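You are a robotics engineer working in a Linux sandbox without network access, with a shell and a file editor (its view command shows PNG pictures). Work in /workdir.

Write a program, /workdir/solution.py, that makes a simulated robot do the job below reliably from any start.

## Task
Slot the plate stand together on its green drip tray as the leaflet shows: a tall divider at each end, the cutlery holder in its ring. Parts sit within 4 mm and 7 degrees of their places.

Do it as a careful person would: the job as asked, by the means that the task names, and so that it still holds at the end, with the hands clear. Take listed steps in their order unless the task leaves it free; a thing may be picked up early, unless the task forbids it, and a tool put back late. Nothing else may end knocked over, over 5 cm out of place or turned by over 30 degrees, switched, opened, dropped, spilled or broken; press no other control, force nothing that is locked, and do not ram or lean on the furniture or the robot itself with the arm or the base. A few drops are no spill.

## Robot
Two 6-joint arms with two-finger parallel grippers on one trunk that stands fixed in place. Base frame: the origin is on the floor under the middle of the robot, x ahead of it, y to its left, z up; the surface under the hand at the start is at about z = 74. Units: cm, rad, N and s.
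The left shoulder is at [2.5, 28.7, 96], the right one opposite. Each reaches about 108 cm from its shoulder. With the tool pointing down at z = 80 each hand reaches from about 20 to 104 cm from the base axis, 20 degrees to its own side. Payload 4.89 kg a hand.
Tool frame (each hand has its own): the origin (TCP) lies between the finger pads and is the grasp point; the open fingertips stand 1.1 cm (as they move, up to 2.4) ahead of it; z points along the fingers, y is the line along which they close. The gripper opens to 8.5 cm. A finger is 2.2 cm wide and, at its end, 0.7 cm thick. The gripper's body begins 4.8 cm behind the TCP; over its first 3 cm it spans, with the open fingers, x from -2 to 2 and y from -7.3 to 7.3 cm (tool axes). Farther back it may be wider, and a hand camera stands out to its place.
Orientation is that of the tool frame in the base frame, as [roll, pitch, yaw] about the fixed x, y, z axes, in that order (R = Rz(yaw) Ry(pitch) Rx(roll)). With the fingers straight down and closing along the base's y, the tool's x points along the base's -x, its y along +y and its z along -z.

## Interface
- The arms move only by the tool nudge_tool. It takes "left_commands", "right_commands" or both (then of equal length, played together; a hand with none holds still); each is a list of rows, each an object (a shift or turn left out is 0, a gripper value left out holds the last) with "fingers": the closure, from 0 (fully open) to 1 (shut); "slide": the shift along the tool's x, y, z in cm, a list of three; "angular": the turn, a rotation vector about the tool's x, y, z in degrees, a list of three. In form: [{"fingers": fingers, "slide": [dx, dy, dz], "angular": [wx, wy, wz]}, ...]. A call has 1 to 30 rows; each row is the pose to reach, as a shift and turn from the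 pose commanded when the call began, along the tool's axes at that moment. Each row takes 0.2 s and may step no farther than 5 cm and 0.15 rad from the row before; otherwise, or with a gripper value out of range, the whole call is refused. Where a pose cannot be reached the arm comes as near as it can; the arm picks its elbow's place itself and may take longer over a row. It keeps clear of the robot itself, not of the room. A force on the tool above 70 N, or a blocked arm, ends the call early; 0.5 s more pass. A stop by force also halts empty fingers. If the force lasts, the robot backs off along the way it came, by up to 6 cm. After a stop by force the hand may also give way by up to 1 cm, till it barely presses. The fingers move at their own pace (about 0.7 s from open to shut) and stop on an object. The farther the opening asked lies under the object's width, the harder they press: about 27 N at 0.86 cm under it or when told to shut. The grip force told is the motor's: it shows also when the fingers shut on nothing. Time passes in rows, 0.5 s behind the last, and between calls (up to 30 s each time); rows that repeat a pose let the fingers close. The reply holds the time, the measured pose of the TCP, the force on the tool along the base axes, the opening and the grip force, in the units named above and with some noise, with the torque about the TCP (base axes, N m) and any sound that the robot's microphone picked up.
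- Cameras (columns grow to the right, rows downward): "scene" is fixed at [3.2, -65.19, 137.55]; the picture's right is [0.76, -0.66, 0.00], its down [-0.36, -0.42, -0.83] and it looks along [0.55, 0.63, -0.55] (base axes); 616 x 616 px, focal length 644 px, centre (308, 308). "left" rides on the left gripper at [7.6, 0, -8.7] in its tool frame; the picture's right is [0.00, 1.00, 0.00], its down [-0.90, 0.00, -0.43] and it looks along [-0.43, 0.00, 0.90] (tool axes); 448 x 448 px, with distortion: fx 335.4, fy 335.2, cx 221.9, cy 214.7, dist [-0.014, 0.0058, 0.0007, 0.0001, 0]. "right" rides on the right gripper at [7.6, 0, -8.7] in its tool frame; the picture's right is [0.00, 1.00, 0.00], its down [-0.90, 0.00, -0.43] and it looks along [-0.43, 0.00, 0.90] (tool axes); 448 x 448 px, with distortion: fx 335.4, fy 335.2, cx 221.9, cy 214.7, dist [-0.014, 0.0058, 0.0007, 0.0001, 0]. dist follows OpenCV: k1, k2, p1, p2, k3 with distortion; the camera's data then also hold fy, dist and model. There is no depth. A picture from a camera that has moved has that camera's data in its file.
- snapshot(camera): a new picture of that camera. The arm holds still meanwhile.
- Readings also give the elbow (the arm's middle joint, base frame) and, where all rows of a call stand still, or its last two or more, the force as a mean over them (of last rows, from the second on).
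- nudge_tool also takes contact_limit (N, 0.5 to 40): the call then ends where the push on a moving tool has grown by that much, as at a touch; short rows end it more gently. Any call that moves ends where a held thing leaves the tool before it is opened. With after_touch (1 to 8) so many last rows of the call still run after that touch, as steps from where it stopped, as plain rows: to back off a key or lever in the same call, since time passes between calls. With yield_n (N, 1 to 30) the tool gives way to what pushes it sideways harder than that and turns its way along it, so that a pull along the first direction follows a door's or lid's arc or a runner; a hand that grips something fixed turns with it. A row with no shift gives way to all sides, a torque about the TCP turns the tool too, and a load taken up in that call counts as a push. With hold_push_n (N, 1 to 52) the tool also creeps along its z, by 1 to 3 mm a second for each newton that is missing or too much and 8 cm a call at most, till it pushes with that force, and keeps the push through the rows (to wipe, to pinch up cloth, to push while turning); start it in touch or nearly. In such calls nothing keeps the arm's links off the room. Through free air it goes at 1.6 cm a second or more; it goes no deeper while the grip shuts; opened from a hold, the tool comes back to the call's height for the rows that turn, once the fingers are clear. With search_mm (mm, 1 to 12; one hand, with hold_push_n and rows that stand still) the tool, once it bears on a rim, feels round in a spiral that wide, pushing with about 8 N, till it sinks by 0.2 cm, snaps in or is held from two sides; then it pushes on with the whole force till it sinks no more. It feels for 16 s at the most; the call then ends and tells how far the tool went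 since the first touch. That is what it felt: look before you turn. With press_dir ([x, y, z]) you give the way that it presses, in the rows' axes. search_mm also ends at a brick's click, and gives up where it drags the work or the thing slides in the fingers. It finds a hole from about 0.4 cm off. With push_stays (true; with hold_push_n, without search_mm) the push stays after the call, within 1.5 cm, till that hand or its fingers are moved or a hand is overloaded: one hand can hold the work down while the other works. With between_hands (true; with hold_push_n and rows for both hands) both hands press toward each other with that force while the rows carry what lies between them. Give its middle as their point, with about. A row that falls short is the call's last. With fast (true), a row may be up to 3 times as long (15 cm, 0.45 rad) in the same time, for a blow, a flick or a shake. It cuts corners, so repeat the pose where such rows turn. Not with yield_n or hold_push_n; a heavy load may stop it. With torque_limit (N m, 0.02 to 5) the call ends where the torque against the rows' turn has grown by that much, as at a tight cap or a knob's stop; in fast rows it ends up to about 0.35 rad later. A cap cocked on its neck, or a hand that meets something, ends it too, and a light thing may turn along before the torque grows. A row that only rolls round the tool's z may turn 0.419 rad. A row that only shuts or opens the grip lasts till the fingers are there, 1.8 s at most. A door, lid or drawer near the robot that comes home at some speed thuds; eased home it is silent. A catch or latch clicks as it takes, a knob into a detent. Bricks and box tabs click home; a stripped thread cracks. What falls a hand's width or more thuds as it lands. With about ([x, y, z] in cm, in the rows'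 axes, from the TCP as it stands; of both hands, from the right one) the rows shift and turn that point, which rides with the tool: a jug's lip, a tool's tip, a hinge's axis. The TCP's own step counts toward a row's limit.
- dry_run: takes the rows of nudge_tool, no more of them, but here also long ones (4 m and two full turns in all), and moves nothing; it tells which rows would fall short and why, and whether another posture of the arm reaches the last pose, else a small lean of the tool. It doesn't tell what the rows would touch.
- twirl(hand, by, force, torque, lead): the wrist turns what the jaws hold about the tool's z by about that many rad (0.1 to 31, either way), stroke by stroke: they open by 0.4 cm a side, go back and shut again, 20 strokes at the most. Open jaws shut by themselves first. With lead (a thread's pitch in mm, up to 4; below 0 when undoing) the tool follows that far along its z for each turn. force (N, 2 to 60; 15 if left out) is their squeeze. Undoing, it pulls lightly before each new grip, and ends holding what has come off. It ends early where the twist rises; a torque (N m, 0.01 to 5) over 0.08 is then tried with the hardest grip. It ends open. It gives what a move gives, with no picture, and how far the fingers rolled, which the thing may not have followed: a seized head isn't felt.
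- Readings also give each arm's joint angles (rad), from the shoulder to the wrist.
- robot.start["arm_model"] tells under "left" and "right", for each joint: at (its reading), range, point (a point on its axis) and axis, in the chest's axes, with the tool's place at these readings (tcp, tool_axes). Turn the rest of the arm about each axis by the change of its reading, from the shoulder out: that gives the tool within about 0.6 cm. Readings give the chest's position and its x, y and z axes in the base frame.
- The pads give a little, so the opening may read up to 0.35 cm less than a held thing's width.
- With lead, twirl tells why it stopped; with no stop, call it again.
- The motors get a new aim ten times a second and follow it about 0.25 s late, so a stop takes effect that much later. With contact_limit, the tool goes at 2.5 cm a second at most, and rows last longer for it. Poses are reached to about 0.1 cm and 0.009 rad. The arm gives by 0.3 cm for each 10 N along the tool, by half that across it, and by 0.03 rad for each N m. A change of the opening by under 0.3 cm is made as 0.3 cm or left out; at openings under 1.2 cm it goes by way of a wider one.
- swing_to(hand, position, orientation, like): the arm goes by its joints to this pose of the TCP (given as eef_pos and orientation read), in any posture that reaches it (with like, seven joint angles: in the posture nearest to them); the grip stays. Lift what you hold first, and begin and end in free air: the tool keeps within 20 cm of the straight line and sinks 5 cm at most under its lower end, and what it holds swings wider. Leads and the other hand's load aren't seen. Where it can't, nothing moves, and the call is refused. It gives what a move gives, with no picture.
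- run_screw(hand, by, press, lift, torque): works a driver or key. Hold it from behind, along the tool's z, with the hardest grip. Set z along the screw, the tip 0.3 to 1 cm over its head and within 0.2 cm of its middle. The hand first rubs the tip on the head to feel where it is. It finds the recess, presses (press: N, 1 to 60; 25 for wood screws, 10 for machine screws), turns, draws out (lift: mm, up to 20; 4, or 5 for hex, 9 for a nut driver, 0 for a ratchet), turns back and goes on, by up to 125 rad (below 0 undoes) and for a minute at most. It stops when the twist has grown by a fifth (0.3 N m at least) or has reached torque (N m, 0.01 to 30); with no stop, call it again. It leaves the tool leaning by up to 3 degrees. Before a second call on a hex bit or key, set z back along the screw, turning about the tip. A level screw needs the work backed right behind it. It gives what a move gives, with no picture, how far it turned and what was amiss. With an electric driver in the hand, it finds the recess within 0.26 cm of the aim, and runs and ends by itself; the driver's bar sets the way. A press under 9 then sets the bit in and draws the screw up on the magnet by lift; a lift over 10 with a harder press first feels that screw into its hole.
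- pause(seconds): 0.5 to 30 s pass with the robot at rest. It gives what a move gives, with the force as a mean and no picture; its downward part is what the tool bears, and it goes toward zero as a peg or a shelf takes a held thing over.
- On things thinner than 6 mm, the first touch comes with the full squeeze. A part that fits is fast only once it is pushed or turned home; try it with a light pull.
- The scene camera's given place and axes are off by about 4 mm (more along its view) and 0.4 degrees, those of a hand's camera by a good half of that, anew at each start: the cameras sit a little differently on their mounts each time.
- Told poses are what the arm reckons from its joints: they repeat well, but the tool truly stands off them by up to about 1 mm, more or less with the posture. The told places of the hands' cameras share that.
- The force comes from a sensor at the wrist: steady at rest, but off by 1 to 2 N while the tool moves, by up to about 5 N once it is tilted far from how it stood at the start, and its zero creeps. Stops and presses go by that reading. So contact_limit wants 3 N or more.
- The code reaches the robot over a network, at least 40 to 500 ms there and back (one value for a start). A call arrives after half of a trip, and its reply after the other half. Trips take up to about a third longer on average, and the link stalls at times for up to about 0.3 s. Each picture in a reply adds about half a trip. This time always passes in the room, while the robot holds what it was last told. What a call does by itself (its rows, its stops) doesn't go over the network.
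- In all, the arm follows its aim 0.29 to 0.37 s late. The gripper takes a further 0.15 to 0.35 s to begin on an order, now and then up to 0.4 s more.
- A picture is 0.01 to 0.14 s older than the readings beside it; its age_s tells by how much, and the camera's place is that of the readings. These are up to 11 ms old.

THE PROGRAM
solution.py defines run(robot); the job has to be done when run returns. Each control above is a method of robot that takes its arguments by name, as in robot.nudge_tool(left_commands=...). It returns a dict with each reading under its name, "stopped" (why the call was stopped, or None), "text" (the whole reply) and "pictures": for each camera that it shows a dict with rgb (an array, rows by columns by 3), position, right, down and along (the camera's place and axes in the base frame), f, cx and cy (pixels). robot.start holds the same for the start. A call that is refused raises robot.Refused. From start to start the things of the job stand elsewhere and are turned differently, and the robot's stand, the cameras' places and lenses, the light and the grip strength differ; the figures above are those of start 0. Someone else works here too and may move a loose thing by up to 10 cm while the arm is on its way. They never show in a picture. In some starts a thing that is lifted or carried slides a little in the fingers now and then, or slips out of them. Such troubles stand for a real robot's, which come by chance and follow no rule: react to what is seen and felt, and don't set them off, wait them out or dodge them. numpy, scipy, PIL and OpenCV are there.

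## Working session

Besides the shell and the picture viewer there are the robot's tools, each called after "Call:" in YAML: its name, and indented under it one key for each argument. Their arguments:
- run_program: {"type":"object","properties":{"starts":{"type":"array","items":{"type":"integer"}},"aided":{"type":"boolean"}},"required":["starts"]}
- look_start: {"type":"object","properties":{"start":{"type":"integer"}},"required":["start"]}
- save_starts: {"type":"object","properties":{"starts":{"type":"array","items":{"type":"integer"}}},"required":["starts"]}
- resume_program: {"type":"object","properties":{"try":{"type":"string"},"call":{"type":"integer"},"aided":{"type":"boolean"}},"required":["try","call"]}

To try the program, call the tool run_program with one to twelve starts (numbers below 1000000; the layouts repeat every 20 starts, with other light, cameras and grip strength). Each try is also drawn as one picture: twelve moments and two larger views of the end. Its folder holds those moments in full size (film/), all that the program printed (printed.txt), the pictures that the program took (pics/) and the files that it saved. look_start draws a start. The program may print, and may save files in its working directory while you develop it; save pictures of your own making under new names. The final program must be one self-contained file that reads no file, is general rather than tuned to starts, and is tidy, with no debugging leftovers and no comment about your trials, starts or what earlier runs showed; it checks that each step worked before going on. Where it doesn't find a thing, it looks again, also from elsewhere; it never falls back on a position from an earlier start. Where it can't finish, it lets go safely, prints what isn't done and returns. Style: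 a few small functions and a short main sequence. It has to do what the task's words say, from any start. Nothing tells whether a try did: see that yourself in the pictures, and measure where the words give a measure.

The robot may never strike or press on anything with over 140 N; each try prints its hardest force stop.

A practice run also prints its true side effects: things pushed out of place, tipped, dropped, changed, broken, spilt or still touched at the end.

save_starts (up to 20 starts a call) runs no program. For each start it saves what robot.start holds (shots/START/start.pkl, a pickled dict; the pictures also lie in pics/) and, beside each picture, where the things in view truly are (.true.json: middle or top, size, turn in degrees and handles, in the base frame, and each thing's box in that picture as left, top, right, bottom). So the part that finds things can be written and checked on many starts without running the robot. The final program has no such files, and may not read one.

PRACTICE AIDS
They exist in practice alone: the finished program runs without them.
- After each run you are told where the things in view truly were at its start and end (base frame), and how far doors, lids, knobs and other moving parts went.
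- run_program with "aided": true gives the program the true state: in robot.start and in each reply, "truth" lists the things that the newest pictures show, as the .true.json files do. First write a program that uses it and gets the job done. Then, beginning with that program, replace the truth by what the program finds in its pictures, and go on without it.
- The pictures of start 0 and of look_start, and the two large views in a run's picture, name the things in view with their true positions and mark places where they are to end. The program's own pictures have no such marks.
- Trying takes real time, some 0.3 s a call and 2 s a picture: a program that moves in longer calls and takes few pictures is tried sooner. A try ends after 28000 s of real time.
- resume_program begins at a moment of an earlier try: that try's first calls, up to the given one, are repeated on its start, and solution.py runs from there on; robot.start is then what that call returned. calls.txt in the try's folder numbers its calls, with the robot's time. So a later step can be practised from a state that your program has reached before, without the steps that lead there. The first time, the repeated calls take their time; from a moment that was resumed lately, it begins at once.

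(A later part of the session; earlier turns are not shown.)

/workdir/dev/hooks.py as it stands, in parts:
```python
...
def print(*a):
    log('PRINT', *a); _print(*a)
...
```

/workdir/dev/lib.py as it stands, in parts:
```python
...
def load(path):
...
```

```bash
cd /workdir; cat src/d_arm.py src/e_plan.py
```

```text
# ---------------------------------------------------------------- moving

HOVER = 7.5  # how far back from a grasp the hand waits


class Trouble(Exception):
    """A step didn't work out; it may on another try."""


class OutOfReach(Trouble):
    """An arm stopped short of a pose without touching anything."""


class Part:
    """A loose part: where it was last known, whether that is in doubt, and the arm and grasp that hold it."""

    def __init__(self, shape, place, doubtful=False):
        self.shape, self.pose, self.doubtful, self.arm, self.grasp = shape, place, doubtful, None, None

    def nearest(self, places):
        """The one among the (shape, pose) places in which the part sits, if any."""
        return next((place for shape, place in places if shape is self.shape and mismatch(shape, place, self.pose) < 1.2), None)

    def seen_at(self, place):
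        self.doubtful = place is None
        if not self.doubtful:
            self.pose = place
            seat = self.nearest(SEATS)
            self.pose = place if seat is None else seat

    @property
    def seated(self):
        return any(self.pose is seat for _, seat in SEATS)

    @property
    def racked(self):
        return self.nearest(RACKS) is not None


class Arm:
    """One arm, steered in the tray's frame."""

    def __init__(self, robot, side):
        self.robot, self.side, self.sign = robot, side, 1 if side == 'left' else -1
        self.shoulder = np.add(robot.start['chest position'], robot.start['arm_model'][side]['point'][0])
        self.site, self.mount, self.load, self.other = pose([0, 0, BOARD_HEIGHT]), HERE, None, None
        self.read(robot.start)
        self.aim, self.stopped = self.told, None

    def read(self, reply):
        turn = Rotation.from_euler('xyz', reply[self.side + '_orientation']).as_rotvec(degrees=True)
        self.told, self.gap = pose(reply[self.side + '_eef_pos'], turn), round(reply[self.side + '_finger_gap'], 1)
        if self.load:
            self.load.pose = self.pose @ inv(self.load.grasp.pose)

    @property
    def pose(self):
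        return inv(self.site) @ self.told

    def solids(self, at=None):
        at = self.pose if at is None else at
        return [(shape, at @ place) for shape, place in gripper(self.gap)]

    def look(self):
        picture = self.robot.snapshot(camera=self.side)['pictures'][self.side]
        return View(picture, self, self.solids()[:2] + self.other.solids())

    def vantage(self, target, heading, slant, distance):
        """The tool pose that points the camera at the target; the heading counts from straight ahead, inward."""
        at = pose(apply(self.site, np.array([target]))[0], [0, 0, -self.sign * heading]) @ pose(turn=[0, 180 - slant, 0])
        return inv(self.site) @ at @ pose([-3, 0, -distance], [0, 0, 90]) @ inv(CAMERA)

    def rows(self, goal, step):
        way = inv(self.aim) @ self.site @ goal
        shift, turn = way[:3, 3], turn_of(way)
        count = int(max(norm(shift) / step, norm(turn) / 8)) + 1
        return [dict(slide=(shift * share).tolist(), angular=(turn * share).tolist())
                for share in np.linspace(0, 1, min(count, 29) + 1)[1:]]

    def send(self, rows, **guard):
        """Plays the rows, and raises Trouble if either hand has lost its load."""
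        reply = self.robot.nudge_tool(**{self.side + '_commands': rows}, **guard)
        for arm in (self, self.other):
            arm.read(reply)
        self.stopped = reply['stopped']
        if self.stopped:
            self.aim = self.told
        for arm in (self, self.other):
            if arm.load and abs(arm.gap - arm.load.grasp.width) > 0.45:
                part, self.aim = arm.unload(), self.told
                raise Trouble(f'the {NAMES[part.shape]} slipped out of the {arm.side} hand')
        return not self.stopped

    def unload(self):
        part, self.load = self.load, None
        part.arm, part.doubtful = None, True
        return part

    def grip(self, gap):
        return self.send([dict(fingers=1 - gap / WIDE_OPEN)])

    def move(self, goal, gap=None, step=4, **guard):
        """Goes straight to the goal; tells whether the hand got there."""
        rows = [row if gap is None else row | dict(fingers=1 - gap / WIDE_OPEN) for row in self.rows(goal, step)]
        freely = self.send(rows + rows[-1:], **guard)
        distance, angle = apart(goal, self.pose)
        self.aim = self.site @ goal if freely and distance < 0.08 and angle < 0.6 else self.told
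        return freely and distance < 0.5 and angle < 3

    def go(self, goal, **how):
        if not self.move(goal, **how):
            raise (Trouble if self.stopped else OutOfReach)(f'the {self.side} hand was held up on its way')

    def is_at(self, goal, gap=None):
        distance, angle = apart(goal, self.pose)
        return distance < 0.1 and angle < 1 and (gap is None or abs(self.gap - gap) < 0.3)

    def settle(self, goal):
        if apart(goal, self.pose)[0] > 0.06:
            self.go(goal)

    def withdraw(self, grasp):
        self.grip(grasp.opening)
        self.go(backed(self.pose, HOVER), step=1.5)

    def feel_down(self):
        """Feels round for the hole under the load, and pushes the load gently into it."""
        self.send([dict(slide=[0, 0, 0])], hold_push_n=8, search_mm=4, press_dir=(-self.told[2, :3]).tolist())
        self.aim = self.told

    def reaches(self, goals):
        reply = self.robot.dry_run(**{self.side + '_commands': [self.rows(goal, 400)[-1] for goal in goals]})
        return not any('fall short' in key for key in reply)

    def wrist(self, tools):
        """Where the wrist is, from the shoulder, along the base's axes."""
        return (self.site @ tools @ [0, 0, -24, 1])[..., :3] - self.shoulder

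    def twist(self, tools):
        """How far the hand is turned about the vertical, from the way in which the arm points."""
        wrist, tools = self.wrist(tools), self.site @ tools
        heading = np.arctan2(-tools[..., 1, 0] - tools[..., 0, 1], tools[..., 1, 1] - tools[..., 0, 0])
        return (np.degrees(heading - np.arctan2(wrist[..., 1], wrist[..., 0])) + 180) % 360 - 180

    def strain(self, tools):
        """How awkward the tool poses are for this arm: stretched, tilted or twisted; infinite if hopeless."""
        stretch, twist = norm(self.wrist(tools), axis=-1), np.radians(self.twist(tools))
        tilt = np.arccos(-tools[..., 2, 2].clip(-1, 1))
        cost = 0.01 * stretch + 0.3 * np.maximum(stretch - 86, 0) + tilt * (0.6 + 0.6 * tilt) + 0.1 * twist ** 2
        return np.where((stretch < 90) & (tilt < 1.7) & (np.abs(twist) < 2.7), cost, np.inf)


# ---------------------------------------------------------------- choosing grasps and ways

Grasp = namedtuple('Grasp', 'pose width opening cost')  # the pose is the tool's, in the part's frame

# Where a plate that lies flat can be pinched by its edges: x, y, direction of closing, span, and room for the fingers.
BY_NOTCH = [(x, 0.45, 0, 2.45, 0.4) for x in both(6.275)] + [(0, 0.45, 0, 7.9, 0.4)]
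PINCHES = {RAIL: [(x, 2.2, 90, 4.4, 1.2) for x in range(-9, 10, 3)],
           LOW: [(x, 3.73, 90, 7.45, 1.05) for x in (-2.5, 0, 2.5)] + BY_NOTCH,
           TALL: BY_NOTCH}


def face_grasps(shape):
    width, tip = 2 * shape.high[2], fingertip(1)
    pad = np.array([[x, 0, tip - z] for x in (-0.8, 0, 0.8) for z in np.arange(0.2, 3.75, 0.37)])
    spots = list(product(1.5 * np.arange(-7, 8), np.arange(shape.high[1] - 1.6, 0.6, -0.5), [0]))
    for lean in (0, *both(8), *both(16), *both(25), *both(35), *both(48), *range(60, 301, 20)):
        tools = np.tile(standing(0, 0, 0, lean) @ pose([0, 0, -tip]), (len(spots), 1, 1))
        tools[:, :3, 3] += spots
        cover = (shape.distance(apply(tools, pad)) < 0).mean(1)
        shallow = shape.distance(apply(tools, np.array([[0, 0, tip - 4.8]])))[:, 0] > 0
        for tool, share in zip(tools[shallow & (cover > 0.35)], cover[shallow & (cover > 0.35)]):
            lever = apply(tool, pad).mean(0) - shape.middle
            yield Grasp(tool, width, width + 0.9, 3 * (1 - share) + 0.35 * abs(lever[0]) + 0.1 * norm(lever))


def edge_grasps(shape):
    for (x, y, direction, span, slack), side, roll in product(PINCHES[shape], both(90), (0, 12, 24, 36)):
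        width = span * np.cos(np.radians(roll)) + 2 * shape.high[2] * np.sin(np.radians(roll))
        edge = pose([x, y, shape.high[2]], [0, 0, direction + side]) @ pose([0, span / 2, 0], [roll, 0, 0])
        for flip, lean, depth in product((0, 180), (0, *both(15), *both(30)), (0.4, 0.6, 1.2)):
            if not (roll and slack < 1 or flip and not roll):
                tool = edge @ pose([0, -width / 2, 0], [0, 0, flip]) @ pose(turn=[0, 180 + lean, 0])
                cost = 5 - depth + 0.15 * norm(shape.middle - [x, y, 0]) + 0.05 * (abs(lean) + roll) + 0.3 / slack
                yield Grasp(backed(tool, fingertip(width) - depth), width, round(min(width + slack, WIDE_OPEN), 1), cost)


@lru_cache(None)
def grasps(shape):
    if shape is not HOLDER:
        return [*face_grasps(shape), *edge_grasps(shape)]
    return [Grasp(pose([0, 0, height], [0, 180 + lean, 0]), 5.8, WIDE_OPEN, 0.2 * abs(height - 4.5))
            for height in (2.5, 4.5, 6.5, 7.5) for lean in range(-165, 181, 15)]


def tool_poses(arm, shape, grasp, places):
    """The tool poses at which the grasp holds the part in any of the (pose, cost) places, cheapest first."""
    tools = (np.array([place for place, _ in places])[:, None] @ symmetries(shape) @ grasp.pose).reshape(-1, 4, 4)
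    costs = arm.strain(tools) + np.repeat([cost for _, cost in places], len(symmetries(shape)))
    return [(costs[i], tools[i]) for i in np.argsort(costs) if costs[i] < np.inf]


def has_room(tool, gap, solids, extra=0):
    points, needs = hand_points(gap)
    return all((clearance(apply(tool, points), [solid], 1.5 + extra) >= needs + extra).all() for solid in solids)


def first_free(options, gap, solids):
    return next(((cost, tool) for cost, tool in options if has_room(tool, gap, solids)), (np.inf, None))


def plan(shape, start, places, arms, solids, in_the_way=()):
    """The best arm and tool pose to take a part at start so that it can be brought to one of the places."""
    options = []
    for arm, grasp in product(arms, grasps(shape)):
        picks = tool_poses(arm, shape, grasp, [(start, 0)])
        drops = picks and tool_poses(arm, shape, grasp, places)
        if drops:
            options.append((grasp.cost + picks[0][0] + drops[0][0], arm, grasp, picks, drops))
    best, choice = np.inf, None
    for bound, arm, grasp, picks, drops in sorted(options, key=lambda option: option[0]):
        if bound >= best:
            break
        pick_cost, pick = first_free(picks, grasp.opening, [(shape, start), *in_the_way, *solids])
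        drop_cost, drop = first_free(drops if pick is not None else [], grasp.opening, solids)
        cost = grasp.cost + pick_cost + drop_cost
        if cost < best and arm.reaches([backed(pick, HOVER), pick, raised(pick, 12), raised(drop, 10), drop]):
            best, choice = cost, (arm, grasp._replace(pose=inv(start) @ pick))
    return choice


def seat_places(shape, seat, spare=0):
    """A seat, and the heights from which a part slides home in it where the hand has no room to follow."""
    return [(raised(seat, rise), 0.3 * rise) for rise in np.arange(0, SEAT_DEPTH[shape] - 0.7 - spare, 0.2)]


def meeting_places(shape):
    """Poses in free air in which one hand can pass a part to the other."""
    upright = [pose(turn=[0, 0, 0])] if shape is HOLDER else [standing(0, 0, 0, 90), standing(0, 0, 0, 0)]
    return [(pose([0, -10, 22], [0, lean, 0]) @ base @ pose(-shape.middle), 0)
            for lean in (*both(45), *both(70), *both(90), *both(20)) for base in upright]


def sweep(start, goal, spacing):
    way = inv(start) @ goal
    shift, turn = way[:3, 3], turn_of(way)
    count = int((norm(shift) + 0.2 * norm(turn)) / spacing) + 2
    return np.array([start @ pose(shift * share, turn * share) for share in np.linspace(0, 1, count)])


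def route(start, goal, body, solids):
    """The lowest way up, across and down on which the body (points in the tool frame) stays clear."""
    for height in np.arange(min(start[2, 3], goal[2, 3]), 60, 0.8):
        ends = [raised(end, max(height - end[2, 3], 0)) for end in (start, goal)]
        if all(clearance(apply(tool, body), solids, 1.7).min() > 1.6 for tool in sweep(*ends, 2)):
            return ends
    raise Trouble('no clear way was found')
```

```bash
cd /workdir; cat src/f_job.py; cat dev/hooks.py dev/drops.py
```

```text
# ---------------------------------------------------------------- the job

# Where a camera looks from when it searches: heading, slant and distance.
OUTLOOKS = [(-60, 35, 40), (-10, 48, 42), (0, 12, 46), (40, 48, 40), (100, 32, 38), (60, 20, 27),
            (15, 32, 30), (-30, 52, 36), (70, 52, 36), (-30, 25, 38)]
ATTEMPTS = 12


class Job:
    """The two arms, the parts, and what is done with them."""

    def __init__(self, robot):
        self.arms = self.left, self.right = Arm(robot, 'left'), Arm(robot, 'right')
        self.left.other, self.right.other = self.right, self.left
        self.parts = [Part(shape, place) for shape, place in RACKS] + [Part(HOLDER, HERE, doubtful=True)]

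    def known(self, without=None):
        return [(part.shape, part.pose) for part in self.parts if part is not without and not part.doubtful]

    def scenery(self, without=None):
        return self.known(without) + LANDMARKS + FIXTURES

    def obstacles(self, without=None):
        return self.scenery(without) + [LEAFLET_SPACE]

    def filled(self, seat):
        return any(part.pose is seat for part in self.parts)

    # Getting about

    def travel(self, arm, goal, gap=None, descend=True):
        """Takes a hand and its load to the goal, or over it, clear of everything known."""
        twist = arm.twist(arm.pose)
        if abs(twist - arm.twist(goal)) > 165 and abs(twist) > 20:
            self.travel(arm, spun(arm.pose, -twist), descend=False)
        body = np.vstack([hand_points(opening)[0][::3] for opening in (arm.gap, gap or arm.gap)])
        if arm.load:
            body = np.vstack([body, apply(inv(arm.load.grasp.pose), arm.load.shape.rims)])
        unknown = [(BOARD, pose([0, 0, 15]))] if any(part.doubtful for part in self.parts) else []
        up, over = route(arm.pose, goal, body, self.obstacles(arm.load) + arm.other.solids() + unknown)
        for stop, opening in ((up, None), (over, gap), (goal if descend else over, gap)):
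            if not arm.is_at(stop, opening):
                arm.go(stop, gap=opening, step=2.5 if arm.load else 4)

    def park(self, *arms):
        for arm in arms:
            aside = pose([48, arm.site[1, 3] + 48 * arm.sign, 106], [0, 180, 0])
            if not arm.load:
                self.travel(arm, inv(arm.site) @ aside, WIDE_OPEN)

    def visit(self, arm, tools, count):
        """Pictures from the first few of the tool poses that a free hand can get to."""
        views, solids = [], self.obstacles() + arm.other.solids()
        for tool in tools:
            if len(views) < count and arm.strain(tool) < np.inf and has_room(tool, WIDE_OPEN, solids, 2) \
                    and arm.reaches([tool]):
                with suppress(OutOfReach):
                    self.travel(arm, tool, WIDE_OPEN)
                    views.append(arm.look())
        return views

    def look_round(self, arm, target):
        self.park(arm.other)
        return self.visit(arm, [arm.vantage(target, *outlook) for outlook in OUTLOOKS], 6)

    def look_closely(self, part, place, arm, watcher, headings, count):
        """Pictures of a part from the hand that is at it, and from where the watcher sees most of it."""
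        rims, solids, closing = apply(place, part.shape.rims), self.scenery(part) + watcher.other.solids(), arm.pose[:3, 1]
        def shown(tool):
            eye = (tool @ CAMERA)[:3, 3]
            return in_sight(rims, eye, solids, 0).mean() * (0.3 + abs(unit(eye - rims.mean(0)) @ closing))
        tools = [watcher.vantage(rims.mean(0), heading, slant, 34) for heading in headings for slant in (35, 55)]
        own = [arm.look()]
        more = self.visit(watcher, sorted(tools, key=shown, reverse=True), count)
        seated = [(other.shape, other.pose) for other in self.parts if other.seated]
        for hand, views in ([(arm, own + more)] if watcher is arm else [(arm, own), (watcher, more)]):
            calibrate(hand, views, seated + LANDMARKS, self.scenery(), NUDGED, REACHES[1:])
        return own + more

    # Finding things

    def find_tray(self):
        for arm, side, ahead in [(self.right, y, x) for x in (52, 66) for y in (-8, -25, 8)] + [(self.left, 25, 58)]:
            for hand in self.arms:
                hand.site = pose([0, 0, BOARD_HEIGHT])
                hand.move(raised(hand.pose, max(30 - hand.pose[2, 3], 0)), gap=WIDE_OPEN)
            arm.other.move(pose([48, 50 * arm.other.sign, 32], [0, 180, 0]))
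            arm.move(pose([ahead, side, 42], [0, 180, 0]))
            site = green_tray(arm.look())
            if site is not None:
                return site
        raise Trouble('the green tray was not found')

    def survey(self):
        """Finds the tray, sets both cameras right on it, and looks for the loose parts around it."""
        self.left.site = self.right.site = self.find_tray()
        all_views = []
        for arm in (self.right, self.left):
            views = self.look_round(arm, arm.site[:3, :3].T @ [-5, 16 * arm.sign, 2])
            if len(views) < 3 or not calibrate(arm, views, self.known() + LANDMARKS, FIXTURES, SET_UP, REACHES):
                raise Trouble(f'the {arm.side} camera could not make out the tray')
            for part in self.parts:
                if part.doubtful:
                    part.seen_at(detect(part.shape, [], views, self.scenery()))
            all_views += views
        for part in self.parts:
            if not part.doubtful and not part.seated:
                part.seen_at(best_of([refine(part.shape, part.pose, all_views, self.scenery(part), SLID)]))

    def search(self, part):
        """Looks for a part from all sides: where it was last known, then all over the board."""
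        last = apply(part.pose, part.shape.middle[None])[0] * [1, 1, 0]
        guesses = [place for shape, place in RACKS + SEATS if shape is part.shape and norm(place[:2, 3] - last[:2]) < 2]
        spots = sorted(([x, y, 0] for x in (-34, -12, 12, 34) for y in (-14, 6)), key=lambda spot: norm(spot - last))
        for spot in np.array([last, *spots]) + [0, 0, 4]:
            arm = min(self.arms, key=lambda arm: norm(apply(arm.site, spot[None]) - arm.shoulder))
            views = self.look_round(arm, spot)
            if support(views, [view.edges(LANDMARKS, self.scenery()) for view in views])[0] < 0.3:
                self.survey()
            else:
                part.seen_at(detect(part.shape, guesses, views, self.scenery()))
            if not part.doubtful:
                return
        raise Trouble(f'a {NAMES[part.shape]} was not found')

    def check_grasp(self, part):
        """Measures with both cameras how the part really lies in the fingers."""
        arm = part.arm
        views = self.look_closely(part, part.pose, arm, arm.other, (25, 45, 65, 85), 1)
        slips = [arm.pose @ pose([0, 0, slide], [0, turn, 0]) @ inv(arm.pose) for slide in (0, 1) for turn in (0, *both(14))]
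        held = arm.pose @ inv(part.grasp.pose)
        place = best_of(refine(part.shape, slip @ held, views, self.scenery(part), IN_HAND, arm.pose) for slip in slips)
        if place is not None:
            part.pose, part.grasp = place, part.grasp._replace(pose=inv(place) @ arm.pose)
        self.park(arm.other)

    # Handling parts

    def take(self, part, arm, grasp):
        """Grips a part where it lies, after a last look at it, or takes it from the other hand."""
        giver = part.arm
        self.travel(arm, backed(part.pose @ grasp.pose, HOVER), grasp.opening)
        if not giver:
            seen = best_of([refine(part.shape, part.pose, [arm.look()], self.scenery(part), SLID)])
            part.doubtful = seen is None or mismatch(part.shape, part.pose, seen) > 0.8
            if part.doubtful:
                raise Trouble(f'the {NAMES[part.shape]} is not where it was')
            part.pose = seen
        tool = part.pose @ grasp.pose
        arm.settle(backed(tool, HOVER))
        reached = arm.move(tool, step=0.5, contact_limit=6)
        if reached:
            arm.settle(tool)
        if not (reached and arm.grip(0) and abs(arm.gap - grasp.width) < 0.4):
            part.doubtful = not giver
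            arm.withdraw(grasp)
            raise Trouble(f'the {NAMES[part.shape]} could not be gripped')
        passed, arm.load, part.arm, part.grasp = part.grasp, part, arm, grasp
        if giver:
            giver.load = None
            giver.withdraw(passed)
            self.park(giver)

    def lift(self, part):
        """Draws a gripped part out of what it rests in, along the freest line."""
        arm, solids, normal = part.arm, self.scenery(part), part.pose[:3, 2]
        body = np.vstack([apply(part.pose, part.shape.rims), apply(arm.pose, hand_points(arm.gap)[0])])
        def freedom(way):
            return clearance(body + way * np.arange(1, 6)[:, None, None], solids, 0.3).min() + 0.3 * way[2]
        way = max(unit(np.array([[0, 0, 1], [0, 0, 1.01] - normal * normal[2], -arm.pose[:3, 2]])), key=freedom)
        arm.go(pose(4 * way) @ arm.pose, step=0.5, contact_limit=15)

    def pick_up(self, part, seat):
        """Lifts a part in a grasp that suits its seat, or else in one from which the other hand can take it."""
        self.park(*self.arms)
        choice = plan(part.shape, part.pose, seat_places(part.shape, seat, spare=0.45), self.arms, self.obstacles(part)) \
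            or plan(part.shape, part.pose, meeting_places(part.shape), self.arms, self.obstacles(part))
        if not choice:
            part.doubtful = True
            raise Trouble(f'neither hand can get at the {NAMES[part.shape]}')
        self.take(part, *choice)
        self.lift(part)

    def hand_over(self, part, seat):
        """Passes a part to the other hand, in a grasp that suits its seat."""
        giver, solids, places = part.arm, self.obstacles(part), seat_places(part.shape, seat, spare=0.45)
        def taking(tool):
            return plan(part.shape, tool @ inv(part.grasp.pose), places, [giver.other], solids, giver.solids(tool))
        self.park(giver.other)
        for _, tool in tool_poses(giver, part.shape, part.grasp, meeting_places(part.shape))[:12]:
            if has_room(tool, part.grasp.opening, solids, 2) and giver.reaches([tool]) and taking(tool):
                self.travel(giver, tool)
                self.check_grasp(part)
                choice = taking(giver.pose)
                if choice:
                    return self.take(part, *choice)
        raise Trouble(f'the {NAMES[part.shape]} could not be passed to the other hand')

    def destination(self, part, seat):
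        """The best tool pose from which the hand, holding the part as it does, can leave it in the seat."""
        options = tool_poses(part.arm, part.shape, part.grasp, seat_places(part.shape, seat))
        return first_free(options, part.grasp.opening, self.obstacles(part))[1]

    def insert(self, part, seat):
        """Lowers a held part into its seat, lets go once it has entered, and looks where it came to rest."""
        arm, mouth = part.arm, seat[2, 3] + SEAT_DEPTH[part.shape]
        for measured in (False, True):
            tool = self.destination(part, seat)
            if tool is None:
                raise Trouble(f'the {NAMES[part.shape]} has turned in the fingers')
            over = raised(tool, mouth + 1.6 - (tool @ inv(part.grasp.pose))[2, 3])
            self.travel(arm, over, descend=measured)
            if not measured:
                self.check_grasp(part)
        arm.settle(over)
        arm.move(tool, step=0.35, contact_limit=5)
        if part.pose[2, 3] > mouth - 0.5:
            arm.feel_down()
        if part.pose[2, 3] > mouth - 0.5:
            arm.go(over, step=1)
            raise Trouble(f'the {NAMES[part.shape]} did not enter its seat')
        arm.withdraw(arm.unload().grasp)
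        views = self.look_closely(part, seat, arm, arm, (-70, -35, 0, 35, 70), 2)
        part.seen_at(best_of(refine(part.shape, guess, views, self.scenery(part), ANYHOW) for guess in (seat, part.pose)))

    def advance(self, shape, seat):
        """Does the next thing towards filling a seat: a search if a part is astray, else a try with a part."""
        astray = [part for part in self.parts if part.doubtful]
        if astray:
            return self.search(astray[0])
        loose = [part for part in self.parts if part.shape is shape and not part.seated]
        part = min(loose, key=lambda part: (not part.arm, part.racked))
        if not part.arm:
            self.pick_up(part, seat)
        if self.destination(part, seat) is None:
            self.hand_over(part, seat)
        self.insert(part, seat)

    def install(self, shape, seat):
        """Fills one seat, trying again after slips and misses."""
        for _ in range(ATTEMPTS):
            try:
                if not self.filled(seat):
                    self.advance(shape, seat)
            except Trouble as trouble:
                print(f'{trouble}; trying again')
        if not self.filled(seat):
            raise Trouble(f'a {NAMES[shape]} could not be seated')

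    def finish(self):
        """Sets down anything that is still held, takes the hands away and tells what is left undone."""
        for arm in self.arms:
            with suppress(Trouble, arm.robot.Refused):
                if arm.load:
                    arm.move(raised(arm.pose, -arm.pose[2, 3]), step=0.5, contact_limit=5)
                    arm.withdraw(arm.unload().grasp)
                self.park(arm)
        missing = [NAMES[shape] for shape, seat in SEATS if not self.filled(seat)]
        print('Not in place: ' + ', '.join(missing) if missing else 'The plate stand is complete.')


def run(robot):
    job = Job(robot)
    try:
        job.survey()
        for shape, seat in SEATS:
            job.install(shape, seat)
    except (Trouble, robot.Refused) as trouble:
        print(f'Giving up: {trouble}')
    job.finish()


# ======== development hooks ========
import pickle as _pk, time as _tm, traceback as _tb
np.set_printoptions(precision=2, suppress=True, linewidth=200)
_log = open('log.txt', 'w')
_n = [0]
_state = {}
_print = print
def log(*a):
    _print(f'[{_n[0]} {_state.get("t", 0):.0f}s]', *a, file=_log, flush=True)
def print(*a):
    log('PRINT', *a); _print(*a)
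def _fmt(T):
    return 'None' if T is None else f'{T[:3, 3]} {turn_of(T).round(0)}'
_SN = {RAIL: 'slotted rail', TALL: 'tall divider', LOW: 'low divider', HOLDER: 'cutlery holder'}
def _truth(shape, place):
    if place is None or not _state.get('truth'): return ''
    site = _state['job'].right.site
    c = apply(site @ place, shape.middle[None])[0]
    ts = [t for t in _state['truth'] if t['name'] == _SN[shape]]
    if not ts: return ''
    t = min(ts, key=lambda t: norm(t['centre'] - c))
    return f'ERR {c - t["centre"]} yaw {t["yaw"]} tilt {t["tilt"]}'
class _Robot:
    def __init__(s, r): s.r, s.start, s.Refused = r, r.start, r.Refused
    def __getattr__(s, name):
        def call(**kw):
            rep = getattr(s.r, name)(**kw); _n[0] += 1
            if 'truth' in rep: _state['truth'] = rep['truth']
            _state['t'] = rep.get('t', _state.get('t', 0))
            if name == 'dry_run':
                for k, v in rep.items():
                    if 'short' in k: log('   dry', k[:5], v[:110])
            else:
                odd = {k: str(v)[:150] for k, v in rep.items() if not k.startswith(('left_', 'right_', 'chest', 'left joints', 'right joints', 'stopped in')) and k not in ('text', 't', 'truth', 'pictures') and v}
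                if 'changed by as much' in odd.get('stopped', ''): odd['stopped'] = 'touch'
                if 'left the tool' in odd.get('stopped', ''): odd['stopped'] = 'left tool'
                if odd or 'search_mm' in kw: log('   FEEL' if 'search_mm' in kw else '   note', odd)
            return rep
        return call
def _wrap(cls, name, after=None, before=None):
    f = getattr(cls, name) if cls else globals()[name]
    def g(*a, **k):
        if before: before(*a, **k)
        t = _tm.process_time(); r = f(*a, **k)
        if after: after(r, _tm.process_time() - t, *a, **k)
        return r
    if cls: setattr(cls, name, g)
    else: globals()[name] = g
_shapes = {s: k for k, s in dict(RAIL=RAIL, TALL=TALL, LOW=LOW, HOLDER=HOLDER).items()}
def _dump_view(v):
    return dict(picture=v.picture, pose=v.pose, site=v._site, mount=v._arm.mount, side=v._arm.side, hands=v._hands, truth=v._truth, n=v._n)
def _after_look(v, dt, arm):
    v._arm, v._site = arm, arm.site
    v._hands, v._truth, v._n = [(a.pose, a.gap) for a in (arm, arm.other)], _state.get('truth'), _n[0]
_wrap(Arm, 'look', _after_look)
def _save(tag, shape, guesses, views, others, result):
    _pk.dump(dict(model=_state['job'].right.robot.start['arm_model'], shape=_shapes[shape], guesses=guesses, views=[_dump_view(v) for v in views], others=[(_shapes[s], p) for s, p in others if s in _shapes], result=result), open(f'{tag}_{_n[0]:04d}.pkl', 'wb'))
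def _after_detect(r, dt, shape, guesses, views, others):
    log('detect', NAMES[shape], len(views), 'views', _fmt(r), _truth(shape, r), f'{dt:.1f}s'); _save('detect', shape, guesses, views, others, r)
_wrap(None, 'detect', _after_detect)
def _after_refine(r, dt, shape, guess, views, others, spread, frame=None):
    _state.setdefault('refines', []).append((r, shape, guess, views, others))
_wrap(None, 'refine', _after_refine)
def _after_best(r, dt, sightings):
    rs = _state.pop('refines', [])
    if rs:
        s, shape, guess, views, others = max(rs, key=lambda x: (x[0].pose is r, x[0].evidence))
        log('   best', NAMES[shape], f'n={len(rs)} views={len(views)} ev={s.evidence:.0f} share={s.share:.2f}', 'moved', (s.pose - rs[0][2])[:3, 3], f'{apart(rs[0][2], s.pose)[1]:.1f}deg', _truth(shape, s.pose), '' if r is not None else 'REJECTED')
        if len(views) < 4 and (r is None or s.share < 0.62 or SAVE_ALL): _save('fit', shape, [x[2] for x in rs], views, others, s.pose)
_wrap(None, 'best_of', _after_best)
def _after_calibrate(r, dt, arm, views, solids, others, spread, rounds):
    if len(views) > 3 or not r: log('calibrate' if len(views) > 3 else '      align', arm.side, len(views), r, arm.site[:3, 3], turn_of(arm.site), *([arm.mount[:3, 3], turn_of(arm.mount)] if len(views) > 3 else []))
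    if len(views) > 3 and SAVE_ALL: _save('calib', RAIL, [], views, solids, (arm.site, arm.mount))
_wrap(None, 'calibrate', _after_calibrate)
_wrap(None, 'plan', lambda r, dt, shape, start, *a: log('plan', NAMES[shape], None if not r else (r[0].side, 'w', float(r[1].width), 'tip', apply(r[1].pose, np.array([[0, 0, fingertip(r[1].width)]]))[0], 'z', (start @ r[1].pose)[:3, 2], 'x', (start @ r[1].pose)[:3, 0], round(float(r[1].cost), 2)), f'{dt:.1f}s'))
_wrap(Job, 'install', before=lambda job, shape, seat: log('=====', NAMES[shape], seat[:3, 3]))
_wrap(Arm, 'withdraw', before=lambda arm, grasp: log('   withdraw', arm.side, 'part at', (arm.pose @ inv(grasp.pose))[:3, 3], 'gap', arm.gap))
_wrap(Job, '__init__', before=lambda job, robot: _state.update(job=job))
SAVE_ALL = False
_run = run
def run(robot):
    try:
        _run(_Robot(robot))
    except Exception:
        log(_tb.format_exc()); raise
    log('cpu', _tm.process_time())


# ======== development: deliberate drops ========
import random as _rnd
DROP = dict(prob={RAIL: 0.35, TALL: 0.4, LOW: 0.35, HOLDER: 0.8})
_send = Arm.send
def _dropping_send(self, rows, **guard):
    rng = _state.setdefault('rng', _rnd.Random(int(abs(self.robot.start['right_eef_pos'][0] * 1000 + self.robot.start['pictures']['scene']['rgb'].sum()))))
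    part = self.load
    if part and 'search_mm' not in guard and len(rows) > 1:
        if not hasattr(part, '_drop'):
            part._drop = rng.random() < DROP['prob'][part.shape]
            part._after = rng.uniform(5, {RAIL: 22, TALL: 35, LOW: 45, HOLDER: 30}[part.shape])
            log('   drop plan', part._drop, round(part._after, 1))
        length = norm(rows[-1]['slide'])
        if part._drop and length > part._after:
            part._drop = False
            k = int(len(rows) * part._after / length)
            rep = self.robot.nudge_tool(**{self.side + '_commands': (rows[:k] + [rows[min(k + i, len(rows) - 1)] | dict(fingers=1 - min(self.gap + 0.7, 8.5) / WIDE_OPEN) for i in range(3)])[:30]})
            self.read(rep); self.aim = self.told
            log('DROP', NAMES[part.shape], _fmt(part.pose))
            self.robot.pause(seconds=0.7)
            return _send(self, [dict(fingers=1)])
        part._after -= length
    return _send(self, rows, **guard)
Arm.send = _dropping_send
_install = Job.install
def _going_on(self, shape, seat):
    try:
        _install(self, shape, seat)
    except Trouble as t:
        print('FAILED', t)
        raise
Job.install = _going_on
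```

```bash
cd /workdir; ls runs | tail -30 | tr '\n' ' '; cat dev/lib.py; cat dev/brief.sh; ls runs/015_start7 | head -30 | tr '\n' ' '; grep -v dry runs/015_start4/log.txt | grep -n -B6 "held up" | cut -c1-230 | head -40
```

```text
008_start26 008_start3 008_start33 008_start34 008_start7 009_start26 010_start0 010_start13 010_start2 010_start6 011_start5 012_start0 012_start13 012_start2 012_start6 013_start6 014_start1 014_start11 014_start3 014_start7 015_start10 015_start12 015_start14 015_start15 015_start16 015_start17 015_start4 015_start7 015_start8 015_start9 import glob, pickle, sys, os
for f in sorted(glob.glob('/workdir/src/*.py')):
    exec(compile(open(f).read(), f, 'exec'), globals())

def overlay(view, edges, scale=3, gain=1.4, color=(0,0,255), im=None):
    if im is None:
        im = cv2.resize(np.clip(view.picture['rgb'][..., ::-1]*gain,0,255).astype(np.uint8), None, fx=scale, fy=scale, interpolation=cv2.INTER_CUBIC)
    px = view.pixels(apply(inv(view.pose), edges))
    for p in px:
        cv2.circle(im, tuple(np.round(((p + 0.5) * scale - 0.5)*16).astype(int).tolist()), 14, color, -1, cv2.LINE_AA, 4)
    return im
def grid(ims, cols):
    ims=list(ims)
    while len(ims) % cols: ims.append(np.zeros_like(ims[0]))
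    return np.vstack([np.hstack(ims[i:i+cols]) for i in range(0, len(ims), cols)])

class _A:
    pass
SH = dict(RAIL=RAIL, TALL=TALL, LOW=LOW, HOLDER=HOLDER)
def load(path):
    d = pickle.load(open(path, 'rb'))
    views = []
    for v in d['views']:
        a = _A(); a.site, a.mount, a.side = v['site'], v['mount'], v['side']
        (p0, g0), (p1, g1) = v['hands']
        sol = lambda p, g: [(s, p @ q) for s, q in gripper(round(min(g, WIDE_OPEN), 1))]
        view = View(v['picture'], a, sol(p0, g0)[:2] + sol(p1, g1))
        view.pose = v.get('pose', view.pose); view.arm = a
        view.truth, view.tools, view.n = v['truth'], v['hands'], v['n']
        views.append(view)
    others = [(SH[s], p) for s, p in d['others']] + LANDMARKS + FIXTURES
    return SH[d['shape']], d['guesses'], views, others, d['result']

_START = pickle.load(open('/workdir/shots/0/start.pkl', 'rb'))
class FakeRobot:
    start = _START
    def dry_run(self, **k): return {}
def fake_arms(site):
    arms = Arm(FakeRobot(), 'left'), Arm(FakeRobot(), 'right')
    arms[0].other, arms[1].other = arms[::-1]
    for a in arms: a.site = site
    return arms
def show(choice, start):
    if not choice: return None
    a, g = choice
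    return a.side, round(float(g.width), 2), 'tip', apply(g.pose, np.array([[0, 0, fingertip(g.width)]]))[0], 'z', (start @ g.pose)[:3, 2], 'y in part', g.pose[:3, 1], round(float(g.cost), 2)
np.set_printoptions(precision=2, suppress=True, linewidth=200)
#!/bin/bash
# brief.sh log [from-pattern]
sed -n "/${2:-.}/,\$p" $1 | sed -e 's/divider//g; s/cutlery //; s/array//g; s/np.float64//g; s/  */ /g; s/ yaw.*tilt/ tilt/' | uniq | cut -c1-${W:-200}
calls.txt detect_0024.pkl detect_0136.pkl detect_0309.pkl detect_0389.pkl detect_0427.pkl detect_0439.pkl detect_0457.pkl detect_0475.pkl detect_0496.pkl detect_0517.pkl detect_0541.pkl detect_0564.pkl detect_0586.pkl film film.png fit_0439.pkl log.txt pics printed.txt solution.py 111-[473 756s] plan cutlery holder ('right', 'w', 5.8, 'tip', array([0.  , 0.  , 4.55]), 'z', array([-0.,  0., -1.]), 'x', array([-0.04, -1.  , -0.  ]), 0.4) 0.0s
112-[475 758s]    best cutlery holder n=1 views=1 ev=53 share=0.75 moved [ 0.13  0.01 -0.02] 0.8deg ERR [-0.05 -0.02 -0.11] yaw -126.0 tilt 0 
113-[479 767s]    drop plan True 13.9
114-[482 773s] DROP cutlery holder [19.7  -3.04  4.21] [ -0.   0. -49.]
115-[484 777s] PRINT the cutlery holder slipped out of the right hand; trying again
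116-[487 779s]    note {'stopped': 'left tool'}
117:[487 779s] PRINT the right hand was held up on its way; trying again
```

```bash
cd /workdir; python - <<'E'
import pickle,numpy as np
np.set_printoptions(precision=3,suppress=True)
for s in (0,5):
    d=pickle.load(open(f'shots/{s}/start.pkl','rb'))
    print(d.keys())
    print(d['chest position'],d['chest axes'])
    for side in ('left','right'):
        print(side,d[side+'_joint angles'], d[side+'_elbow'])
        for k,v in d['arm_model'][side].items(): print(' ',k,v)
E
```

```text
dict_keys(['stopped', 'text', 't', 'left_eef_pos', 'left_orientation', 'left_wrist_force', 'left_moment', 'left_finger_gap', 'left_gripper_force', 'left_joint angles', 'left_elbow', 'right_eef_pos', 'right_orientation', 'right_wrist_force', 'right_moment', 'right_finger_gap', 'right_gripper_force', 'right_joint angles', 'right_elbow', 'chest position', 'chest axes', 'pictures', 'arm_model'])
[-0.0, 0.01, 96.0] [[1.0, 0.0, 0.0], [0.0, 1.0, 0.0], [0.0, 0.0, 1.0]]
left [0.258, 0.157, 0.0, 1.792, 1.948, 1.571, 0.258] [12.3, 39.63, 137.99]
  at [0.25918, 0.15725, 0.0, 1.79158, 1.94849, 1.5708, 0.25883]
  range [[-2.96706, 2.96706], [-1.65806, 1.95477], [0.0, 0.0], [0.03491, 2.86234], [-1.15192, 4.76475], [-2.96706, 2.96706], [-3.05433, 3.05433]]
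  point [[6.0, 42.0, 0.0], [2.46, 28.66, 0.0], [2.46, 28.66, 0.0], [12.25, 39.62, 41.98], [47.47, 30.28, 27.51], [44.21, 18.01, 27.51], [53.88, 15.45, 17.5]]
  axis [[0.0, 0.0, -1.0], [0.2562, 0.9666, 0.0], [0.0, 0.0, 0.0], [0.2562, 0.9666, 0.0], [-0.2562, -0.9666, 0.0], [0.9666, -0.2562, -0.0004], [0.0004, -0.0001, 1.0]]
  slides [False, False, False, False, False, False, False]
  tcp [53.87, 15.45, 3.3]
  tool_axes [[-1.0, 0.0003, 0.0004], [0.0003, 1.0, 0.0001], [-0.0004, 0.0001, -1.0]]
right [0.047, 0.066, 0.0, 1.747, 1.815, 1.571, 0.047] [8.81, -41.19, 138.39]
  at [0.04747, 0.06685, 0.0, 1.74777, 1.81427, 1.57062, 0.04747]
  range [[-2.96706, 2.96706], [-1.65806, 1.95477], [0.0, 0.0], [0.03491, 2.86234], [-1.15192, 4.76475], [-2.96706, 2.96706], [-3.05433, 3.05433]]
  point [[6.0, -42.0, 0.0], [5.35, -28.22, 0.0], [5.35, -28.22, 0.0], [8.8, -41.17, 42.41], [46.8, -39.36, 32.94], [46.2, -26.68, 32.94], [56.18, -26.2, 22.94]]
  axis [[0.0, 0.0, 1.0], [-0.0475, 0.9989, 0.0], [0.0, 0.0, 0.0], [-0.0475, 0.9989, 0.0], [0.0475, -0.9989, 0.0], [-0.9989, -0.0475, 0.0003], [-0.0003, 0.0002, -1.0]]
  slides [False, False, False, False, False, False, False]
  tcp [56.18, -26.2, 8.73]
  tool_axes [[-1.0, 0.0, 0.0003], [0.0, 1.0, 0.0002], [-0.0003, 0.0002, -1.0]]
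dict_keys(['stopped', 'text', 't', 'left_eef_pos', 'left_orientation', 'left_wrist_force', 'left_moment', 'left_finger_gap', 'left_gripper_force', 'left_joint angles', 'left_elbow', 'right_eef_pos', 'right_orientation', 'right_wrist_force', 'right_moment', 'right_finger_gap', 'right_gripper_force', 'right_joint angles', 'right_elbow', 'chest position', 'chest axes', 'pictures', 'arm_model'])
[0.0, 0.01, 95.99] [[1.0, 0.0004, 0.0], [-0.0004, 1.0, 0.0], [0.0, 0.0, 1.0]]
left [-0.044, 0.265, 0.0, 1.443, 1.71, 1.571, -0.045] [17.19, 41.82, 137.0]
  at [-0.04433, 0.26581, 0.0, 1.44356, 1.7106, 1.57149, -0.04538]
  range [[-2.96706, 2.96706], [-1.65806, 1.95477], [0.0, 0.0], [0.03491, 2.86234], [-1.15192, 4.76475], [-2.96706, 2.96706], [-3.05433, 3.05433]]
  point [[6.0, 42.0, 0.0], [6.61, 28.21, 0.0], [6.61, 28.21, 0.0], [17.19, 41.8, 41.01], [55.97, 43.52, 35.59], [56.54, 30.83, 35.59], [66.54, 31.28, 25.61]]
  axis [[0.0, 0.0, -1.0], [-0.0443, 0.999, 0.0], [0.0, 0.0, 0.0], [-0.0443, 0.999, 0.0], [0.0443, -0.999, 0.0], [0.999, 0.0443, 0.0012], [-0.0012, -0.0007, 1.0]]
  slides [False, False, False, False, False, False, False]
  tcp [66.55, 31.29, 11.4]
  tool_axes [[-1.0, 0.0011, -0.0012], [0.0011, 1.0, 0.0007], [0.0012, 0.0007, -1.0]]
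right [-0.051, 0.148, 0.0, 1.543, 1.693, 1.569, -0.051] [12.43, -41.59, 137.99]
  at [-0.05114, 0.14905, 0.0, 1.54287, 1.69279, 1.56923, -0.04992]
  range [[-2.96706, 2.96706], [-1.65806, 1.95477], [0.0, 0.0], [0.03491, 2.86234], [-1.15192, 4.76475], [-2.96706, 2.96706], [-3.05433, 3.05433]]
  point [[6.0, -42.0, 0.0], [6.71, -28.22, 0.0], [6.71, -28.22, 0.0], [12.34, -41.62, 42.03], [51.2, -43.61, 37.29], [51.85, -30.93, 37.29], [61.85, -31.43, 27.29]]
  axis [[0.0, 0.0, 1.0], [0.0511, 0.9987, 0.0], [0.0, 0.0, 0.0], [0.0511, 0.9987, 0.0], [-0.0511, -0.9987, 0.0], [-0.9987, 0.0511, -0.0007], [0.0007, 0.0015, -1.0]]
  slides [False, False, False, False, False, False, False]
  tcp [61.86, -31.41, 13.09]
  tool_axes [[-1.0, 0.0012, -0.0007], [0.0012, 1.0, 0.0015], [0.0007, 0.0015, -1.0]]
```

```bash
cd /workdir; for s in 7 8 10 15; do echo == $s; grep -v dry runs/015_start$s/log.txt | grep -B2 "held up" | cut -c1-200 | head -12; done; echo; cat runs/015_start16/log.txt | grep -v "dry" | sed -n '/^\[14[0-9] /,$p' | cut -c1-260 | head -30; grep -h "dry" runs/015_start8/log.txt | cut -d']' -f2- | sed 's/[0-9.]\+/N/g' | sort | uniq -c | sort -rn | head
```

```text
== 7
[268 455s] ===== low divider [-2.1  0.   1.2]
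[271 462s] plan low divider ('right', 'w', 0.8, 'tip', array([-0. ,  3.9, -0. ]), 'z', array([-0., -0., -1.]), 'x', array([ 0., -1.,  0.]), 0.2) 0.3s
[272 468s] PRINT the right hand was held up on its way; trying again
== 8
[279 434s] ===== low divider [-2.1  0.   1.2]
[282 440s] plan low divider ('right', 'w', 0.8, 'tip', array([0. , 3.9, 0. ]), 'z', array([-0., -0., -1.]), 'x', array([ 0., -1.,  0.]), 0.2) 0.3s
[283 446s] PRINT the right hand was held up on its way; trying again
== 10
[458 752s] DROP cutlery holder [13.29  0.07  4.24] [ 0. -0. 90.]
[464 759s]    best cutlery holder n=6 views=2 ev=6 share=0.34 moved [ 0.11  0.   -0.96] 0.4deg ERR [0.15 0.15 2.74] yaw 15.0 tilt 0 REJECTED
[467 766s] PRINT the right hand was held up on its way; trying again
[475 774s]    best cutlery holder n=6 views=2 ev=4 share=0.33 moved [ 0.14  0.03 -0.86] 0.8deg ERR [0.18 0.15 2.66] yaw 15.0 tilt 0 REJECTED
[479 782s] PRINT the right hand was held up on its way; trying again
[487 790s]    best cutlery holder n=6 views=2 ev=9 share=0.36 moved [ 0.06  0.02 -0.77] 0.2deg ERR [0.11 0.15 2.69] yaw 15.0 tilt 0 REJECTED
[491 798s] PRINT the right hand was held up on its way; trying again
[499 807s]    best cutlery holder n=6 views=2 ev=5 share=0.33 moved [-0.    0.02 -0.79] 0.9deg ERR [0.16 0.1  2.66] yaw 15.0 tilt 1 REJECTED
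[502 813s] PRINT the right hand was held up on its way; trying again
[510 822s]    best cutlery holder n=6 views=2 ev=10 share=0.37 moved [ 0.02 -0.   -0.71] 1.0deg ERR [0.06 0.02 2.79] yaw 15.0 tilt 1 REJECTED
[512 828s] PRINT the right hand was held up on its way; trying again
[520 836s]    best cutlery holder n=6 views=2 ev=6 share=0.35 moved [0.02 0.03 0.13] 0.2deg ERR [0.15 0.14 3.54] yaw 15.0 tilt 1 REJECTED
== 15
[851 247s]    withdraw right part at [  2.3 -10.2  22. ] gap 4.4
[854 252s]    note {'right hand out of reach, approached as far as the arm can': 'row 3 (row 3: joint 6 at its end (1 is at the shoulder); short by 1.7 cm and 0.105 rad)'}
[854 252s] PRINT the right hand was held up on its way; trying again
--
[916 360s] PRINT the rail slipped out of the right hand; trying again
[917 361s]    note {'stopped': 'left tool'}
[917 361s] PRINT the right hand was held up on its way; trying again

[147 210s]    best tall divider n=12 views=6 ev=576 share=0.84 moved [ 0.12 -0.21 -0.25] 178.3deg ERR [-0.05  0.04 -0.05] yaw -83.0 tilt 90 
[147 210s] detect tall divider 6 views [ 0.2  -0.04  5.25] [-127.  128.   -0.] ERR [-0.05  0.04 -0.05] yaw -83.0 tilt 90 3.5s
[149 219s] plan tall divider None 0.9s
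[150 219s] plan tall divider ('right', 'w', 7.9, 'tip', array([-0.  ,  0.45,  0.2 ]), 'z', array([ 0., -0., -1.]), 'x', array([ 1.  , -0.01,  0.  ]), 5.95) 0.7s
[153 226s]    best tall divider n=1 views=1 ev=95 share=0.90 moved [-0.01 -0.01 -0.  ] 0.1deg ERR [-0.07  0.05 -0.05] yaw -83.0 tilt 90 
[159 235s] plan tall divider ('left', 'w', 0.8, 'tip', array([0. , 7.4, 0. ]), 'z', array([ 1.,  0., -0.]), 'x', array([-0., -1., -0.]), 0.35) 0.2s
[166 245s]    best tall divider n=6 views=2 ev=86 share=0.73 moved [-0.01 -0.04 -0.05] 0.5deg ERR [-0.08  0.07 -0.06] yaw -96.0 tilt 90 
[169 250s] plan tall divider ('left', 'w', 0.8, 'tip', array([0. , 6.9, 0. ]), 'z', array([ 1.  ,  0.  , -0.01]), 'x', array([ 0.  , -1.  ,  0.01]), 0.3) 0.1s
[171 255s]    note {'stopped': 'stopped in row 2 (left hand): the arm was blocked; the commanded pose is now the measured one', 'stops so far': '1'}
[171 255s] PRINT the left hand was held up on its way; trying again
[172 259s]    note {'stops so far': '1'}
[174 259s] plan tall divider ('left', 'w', 0.8, 'tip', array([0. , 6.9, 0. ]), 'z', array([ 1.,  0., -0.]), 'x', array([ 0., -1., -0.]), 0.3) 0.2s
[177 263s]    note {'stops so far': '1'}
[178 265s]    note {'stops so far': '1'}
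[179 265s]    best tall divider n=6 views=2 ev=82 share=0.72 moved [-0.01 -0.04  0.02] 0.3deg ERR [-0.12  0.08 -0.  ] yaw -29.0 tilt 90 
[180 268s]    note {'stops so far': '1'}
[181 270s]    note {'stops so far': '1'}
[182 270s] plan tall divider ('left', 'w', 0.8, 'tip', array([-0. ,  6.9,  0. ]), 'z', array([ 1.,  0., -0.]), 'x', array([ 0.  , -1.  ,  0.01]), 0.3) 0.1s
[183 274s]    note {'stops so far': '1'}
[184 275s]    note {'stops so far': '1'}
[185 276s]    note {'stops so far': '1'}
[186 279s]    note {'stopped': 'touch', 'hardest press of base, trunk or arm so far': '45 N', 'stops so far': '1'}
[186 279s]    withdraw left part at [ 1.43 -9.74 22.48] gap 1.7
[187 280s]    note {'hardest press of base, trunk or arm so far': '45 N', 'stops so far': '1'}
[188 282s]    note {'hardest press of base, trunk or arm so far': '45 N', 'stops so far': '1'}
[188 282s] PRINT the tall divider could not be gripped; trying again
[189 284s]    note {'left hand out of reach, approached as far as the arm can': "row 1 (row 1: the arm can't take that pose from this posture; short by 3.1 cm and 0.14 rad)", 'hardest press of base, trunk or arm so far': '45 N', 'stops so far': '1'}
[189 284s] PRINT the left hand was held up on its way; trying again
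[190 285s]    note {'left hand out of reach, approached as far as the arm can': "row 1 (row 1: the arm can't take that pose from this posture; short by 3.0 cm and 0.122 rad)", 'hardest press of base, trunk or arm so far': '45 N', 'stops so far': '1'}
[190 285s] PRINT the left hand was held up on its way; trying again
   5740     dry left  row N, N, N, N, N (row N: the arm would meet the other arm; short by N cm and N rad; another posture of
   3990     dry left  row N, N, N, N, N (row N: the arm would meet the other arm; short by N cm and N rad; no clear posture r
    810     dry left  row N, N, N, N, N (row N: the arm would meet the other arm; short by N cm and N rad; no clear posture re
    800     dry left  row N, N, N, N, N (row N: the arm would meet the other arm; short by N cm and N rad; another posture of 
    230     dry left  row N, N, N, N (row N: the arm would meet the other arm; short by N cm and N rad; another posture of th
     70     dry left  row N, N, N, N (row N: the arm would meet the other arm; short by N cm and N rad; another posture of the
     40     dry left  row N, N, N, N, N (row N: the arm would meet the other arm; short by N cm and N rad; another posture of t
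     30     dry left  row N, N, N (row N: the arm would meet the other arm; short by N cm and N rad; another posture of the ar
     20     dry left  row N, N, N (row N: the arm would meet the other arm; short by N cm and N rad; another posture of the arm 
     10     dry right row N (row N: the arm would meet the robot's body; short by N cm and N rad; another posture of the arm 
```

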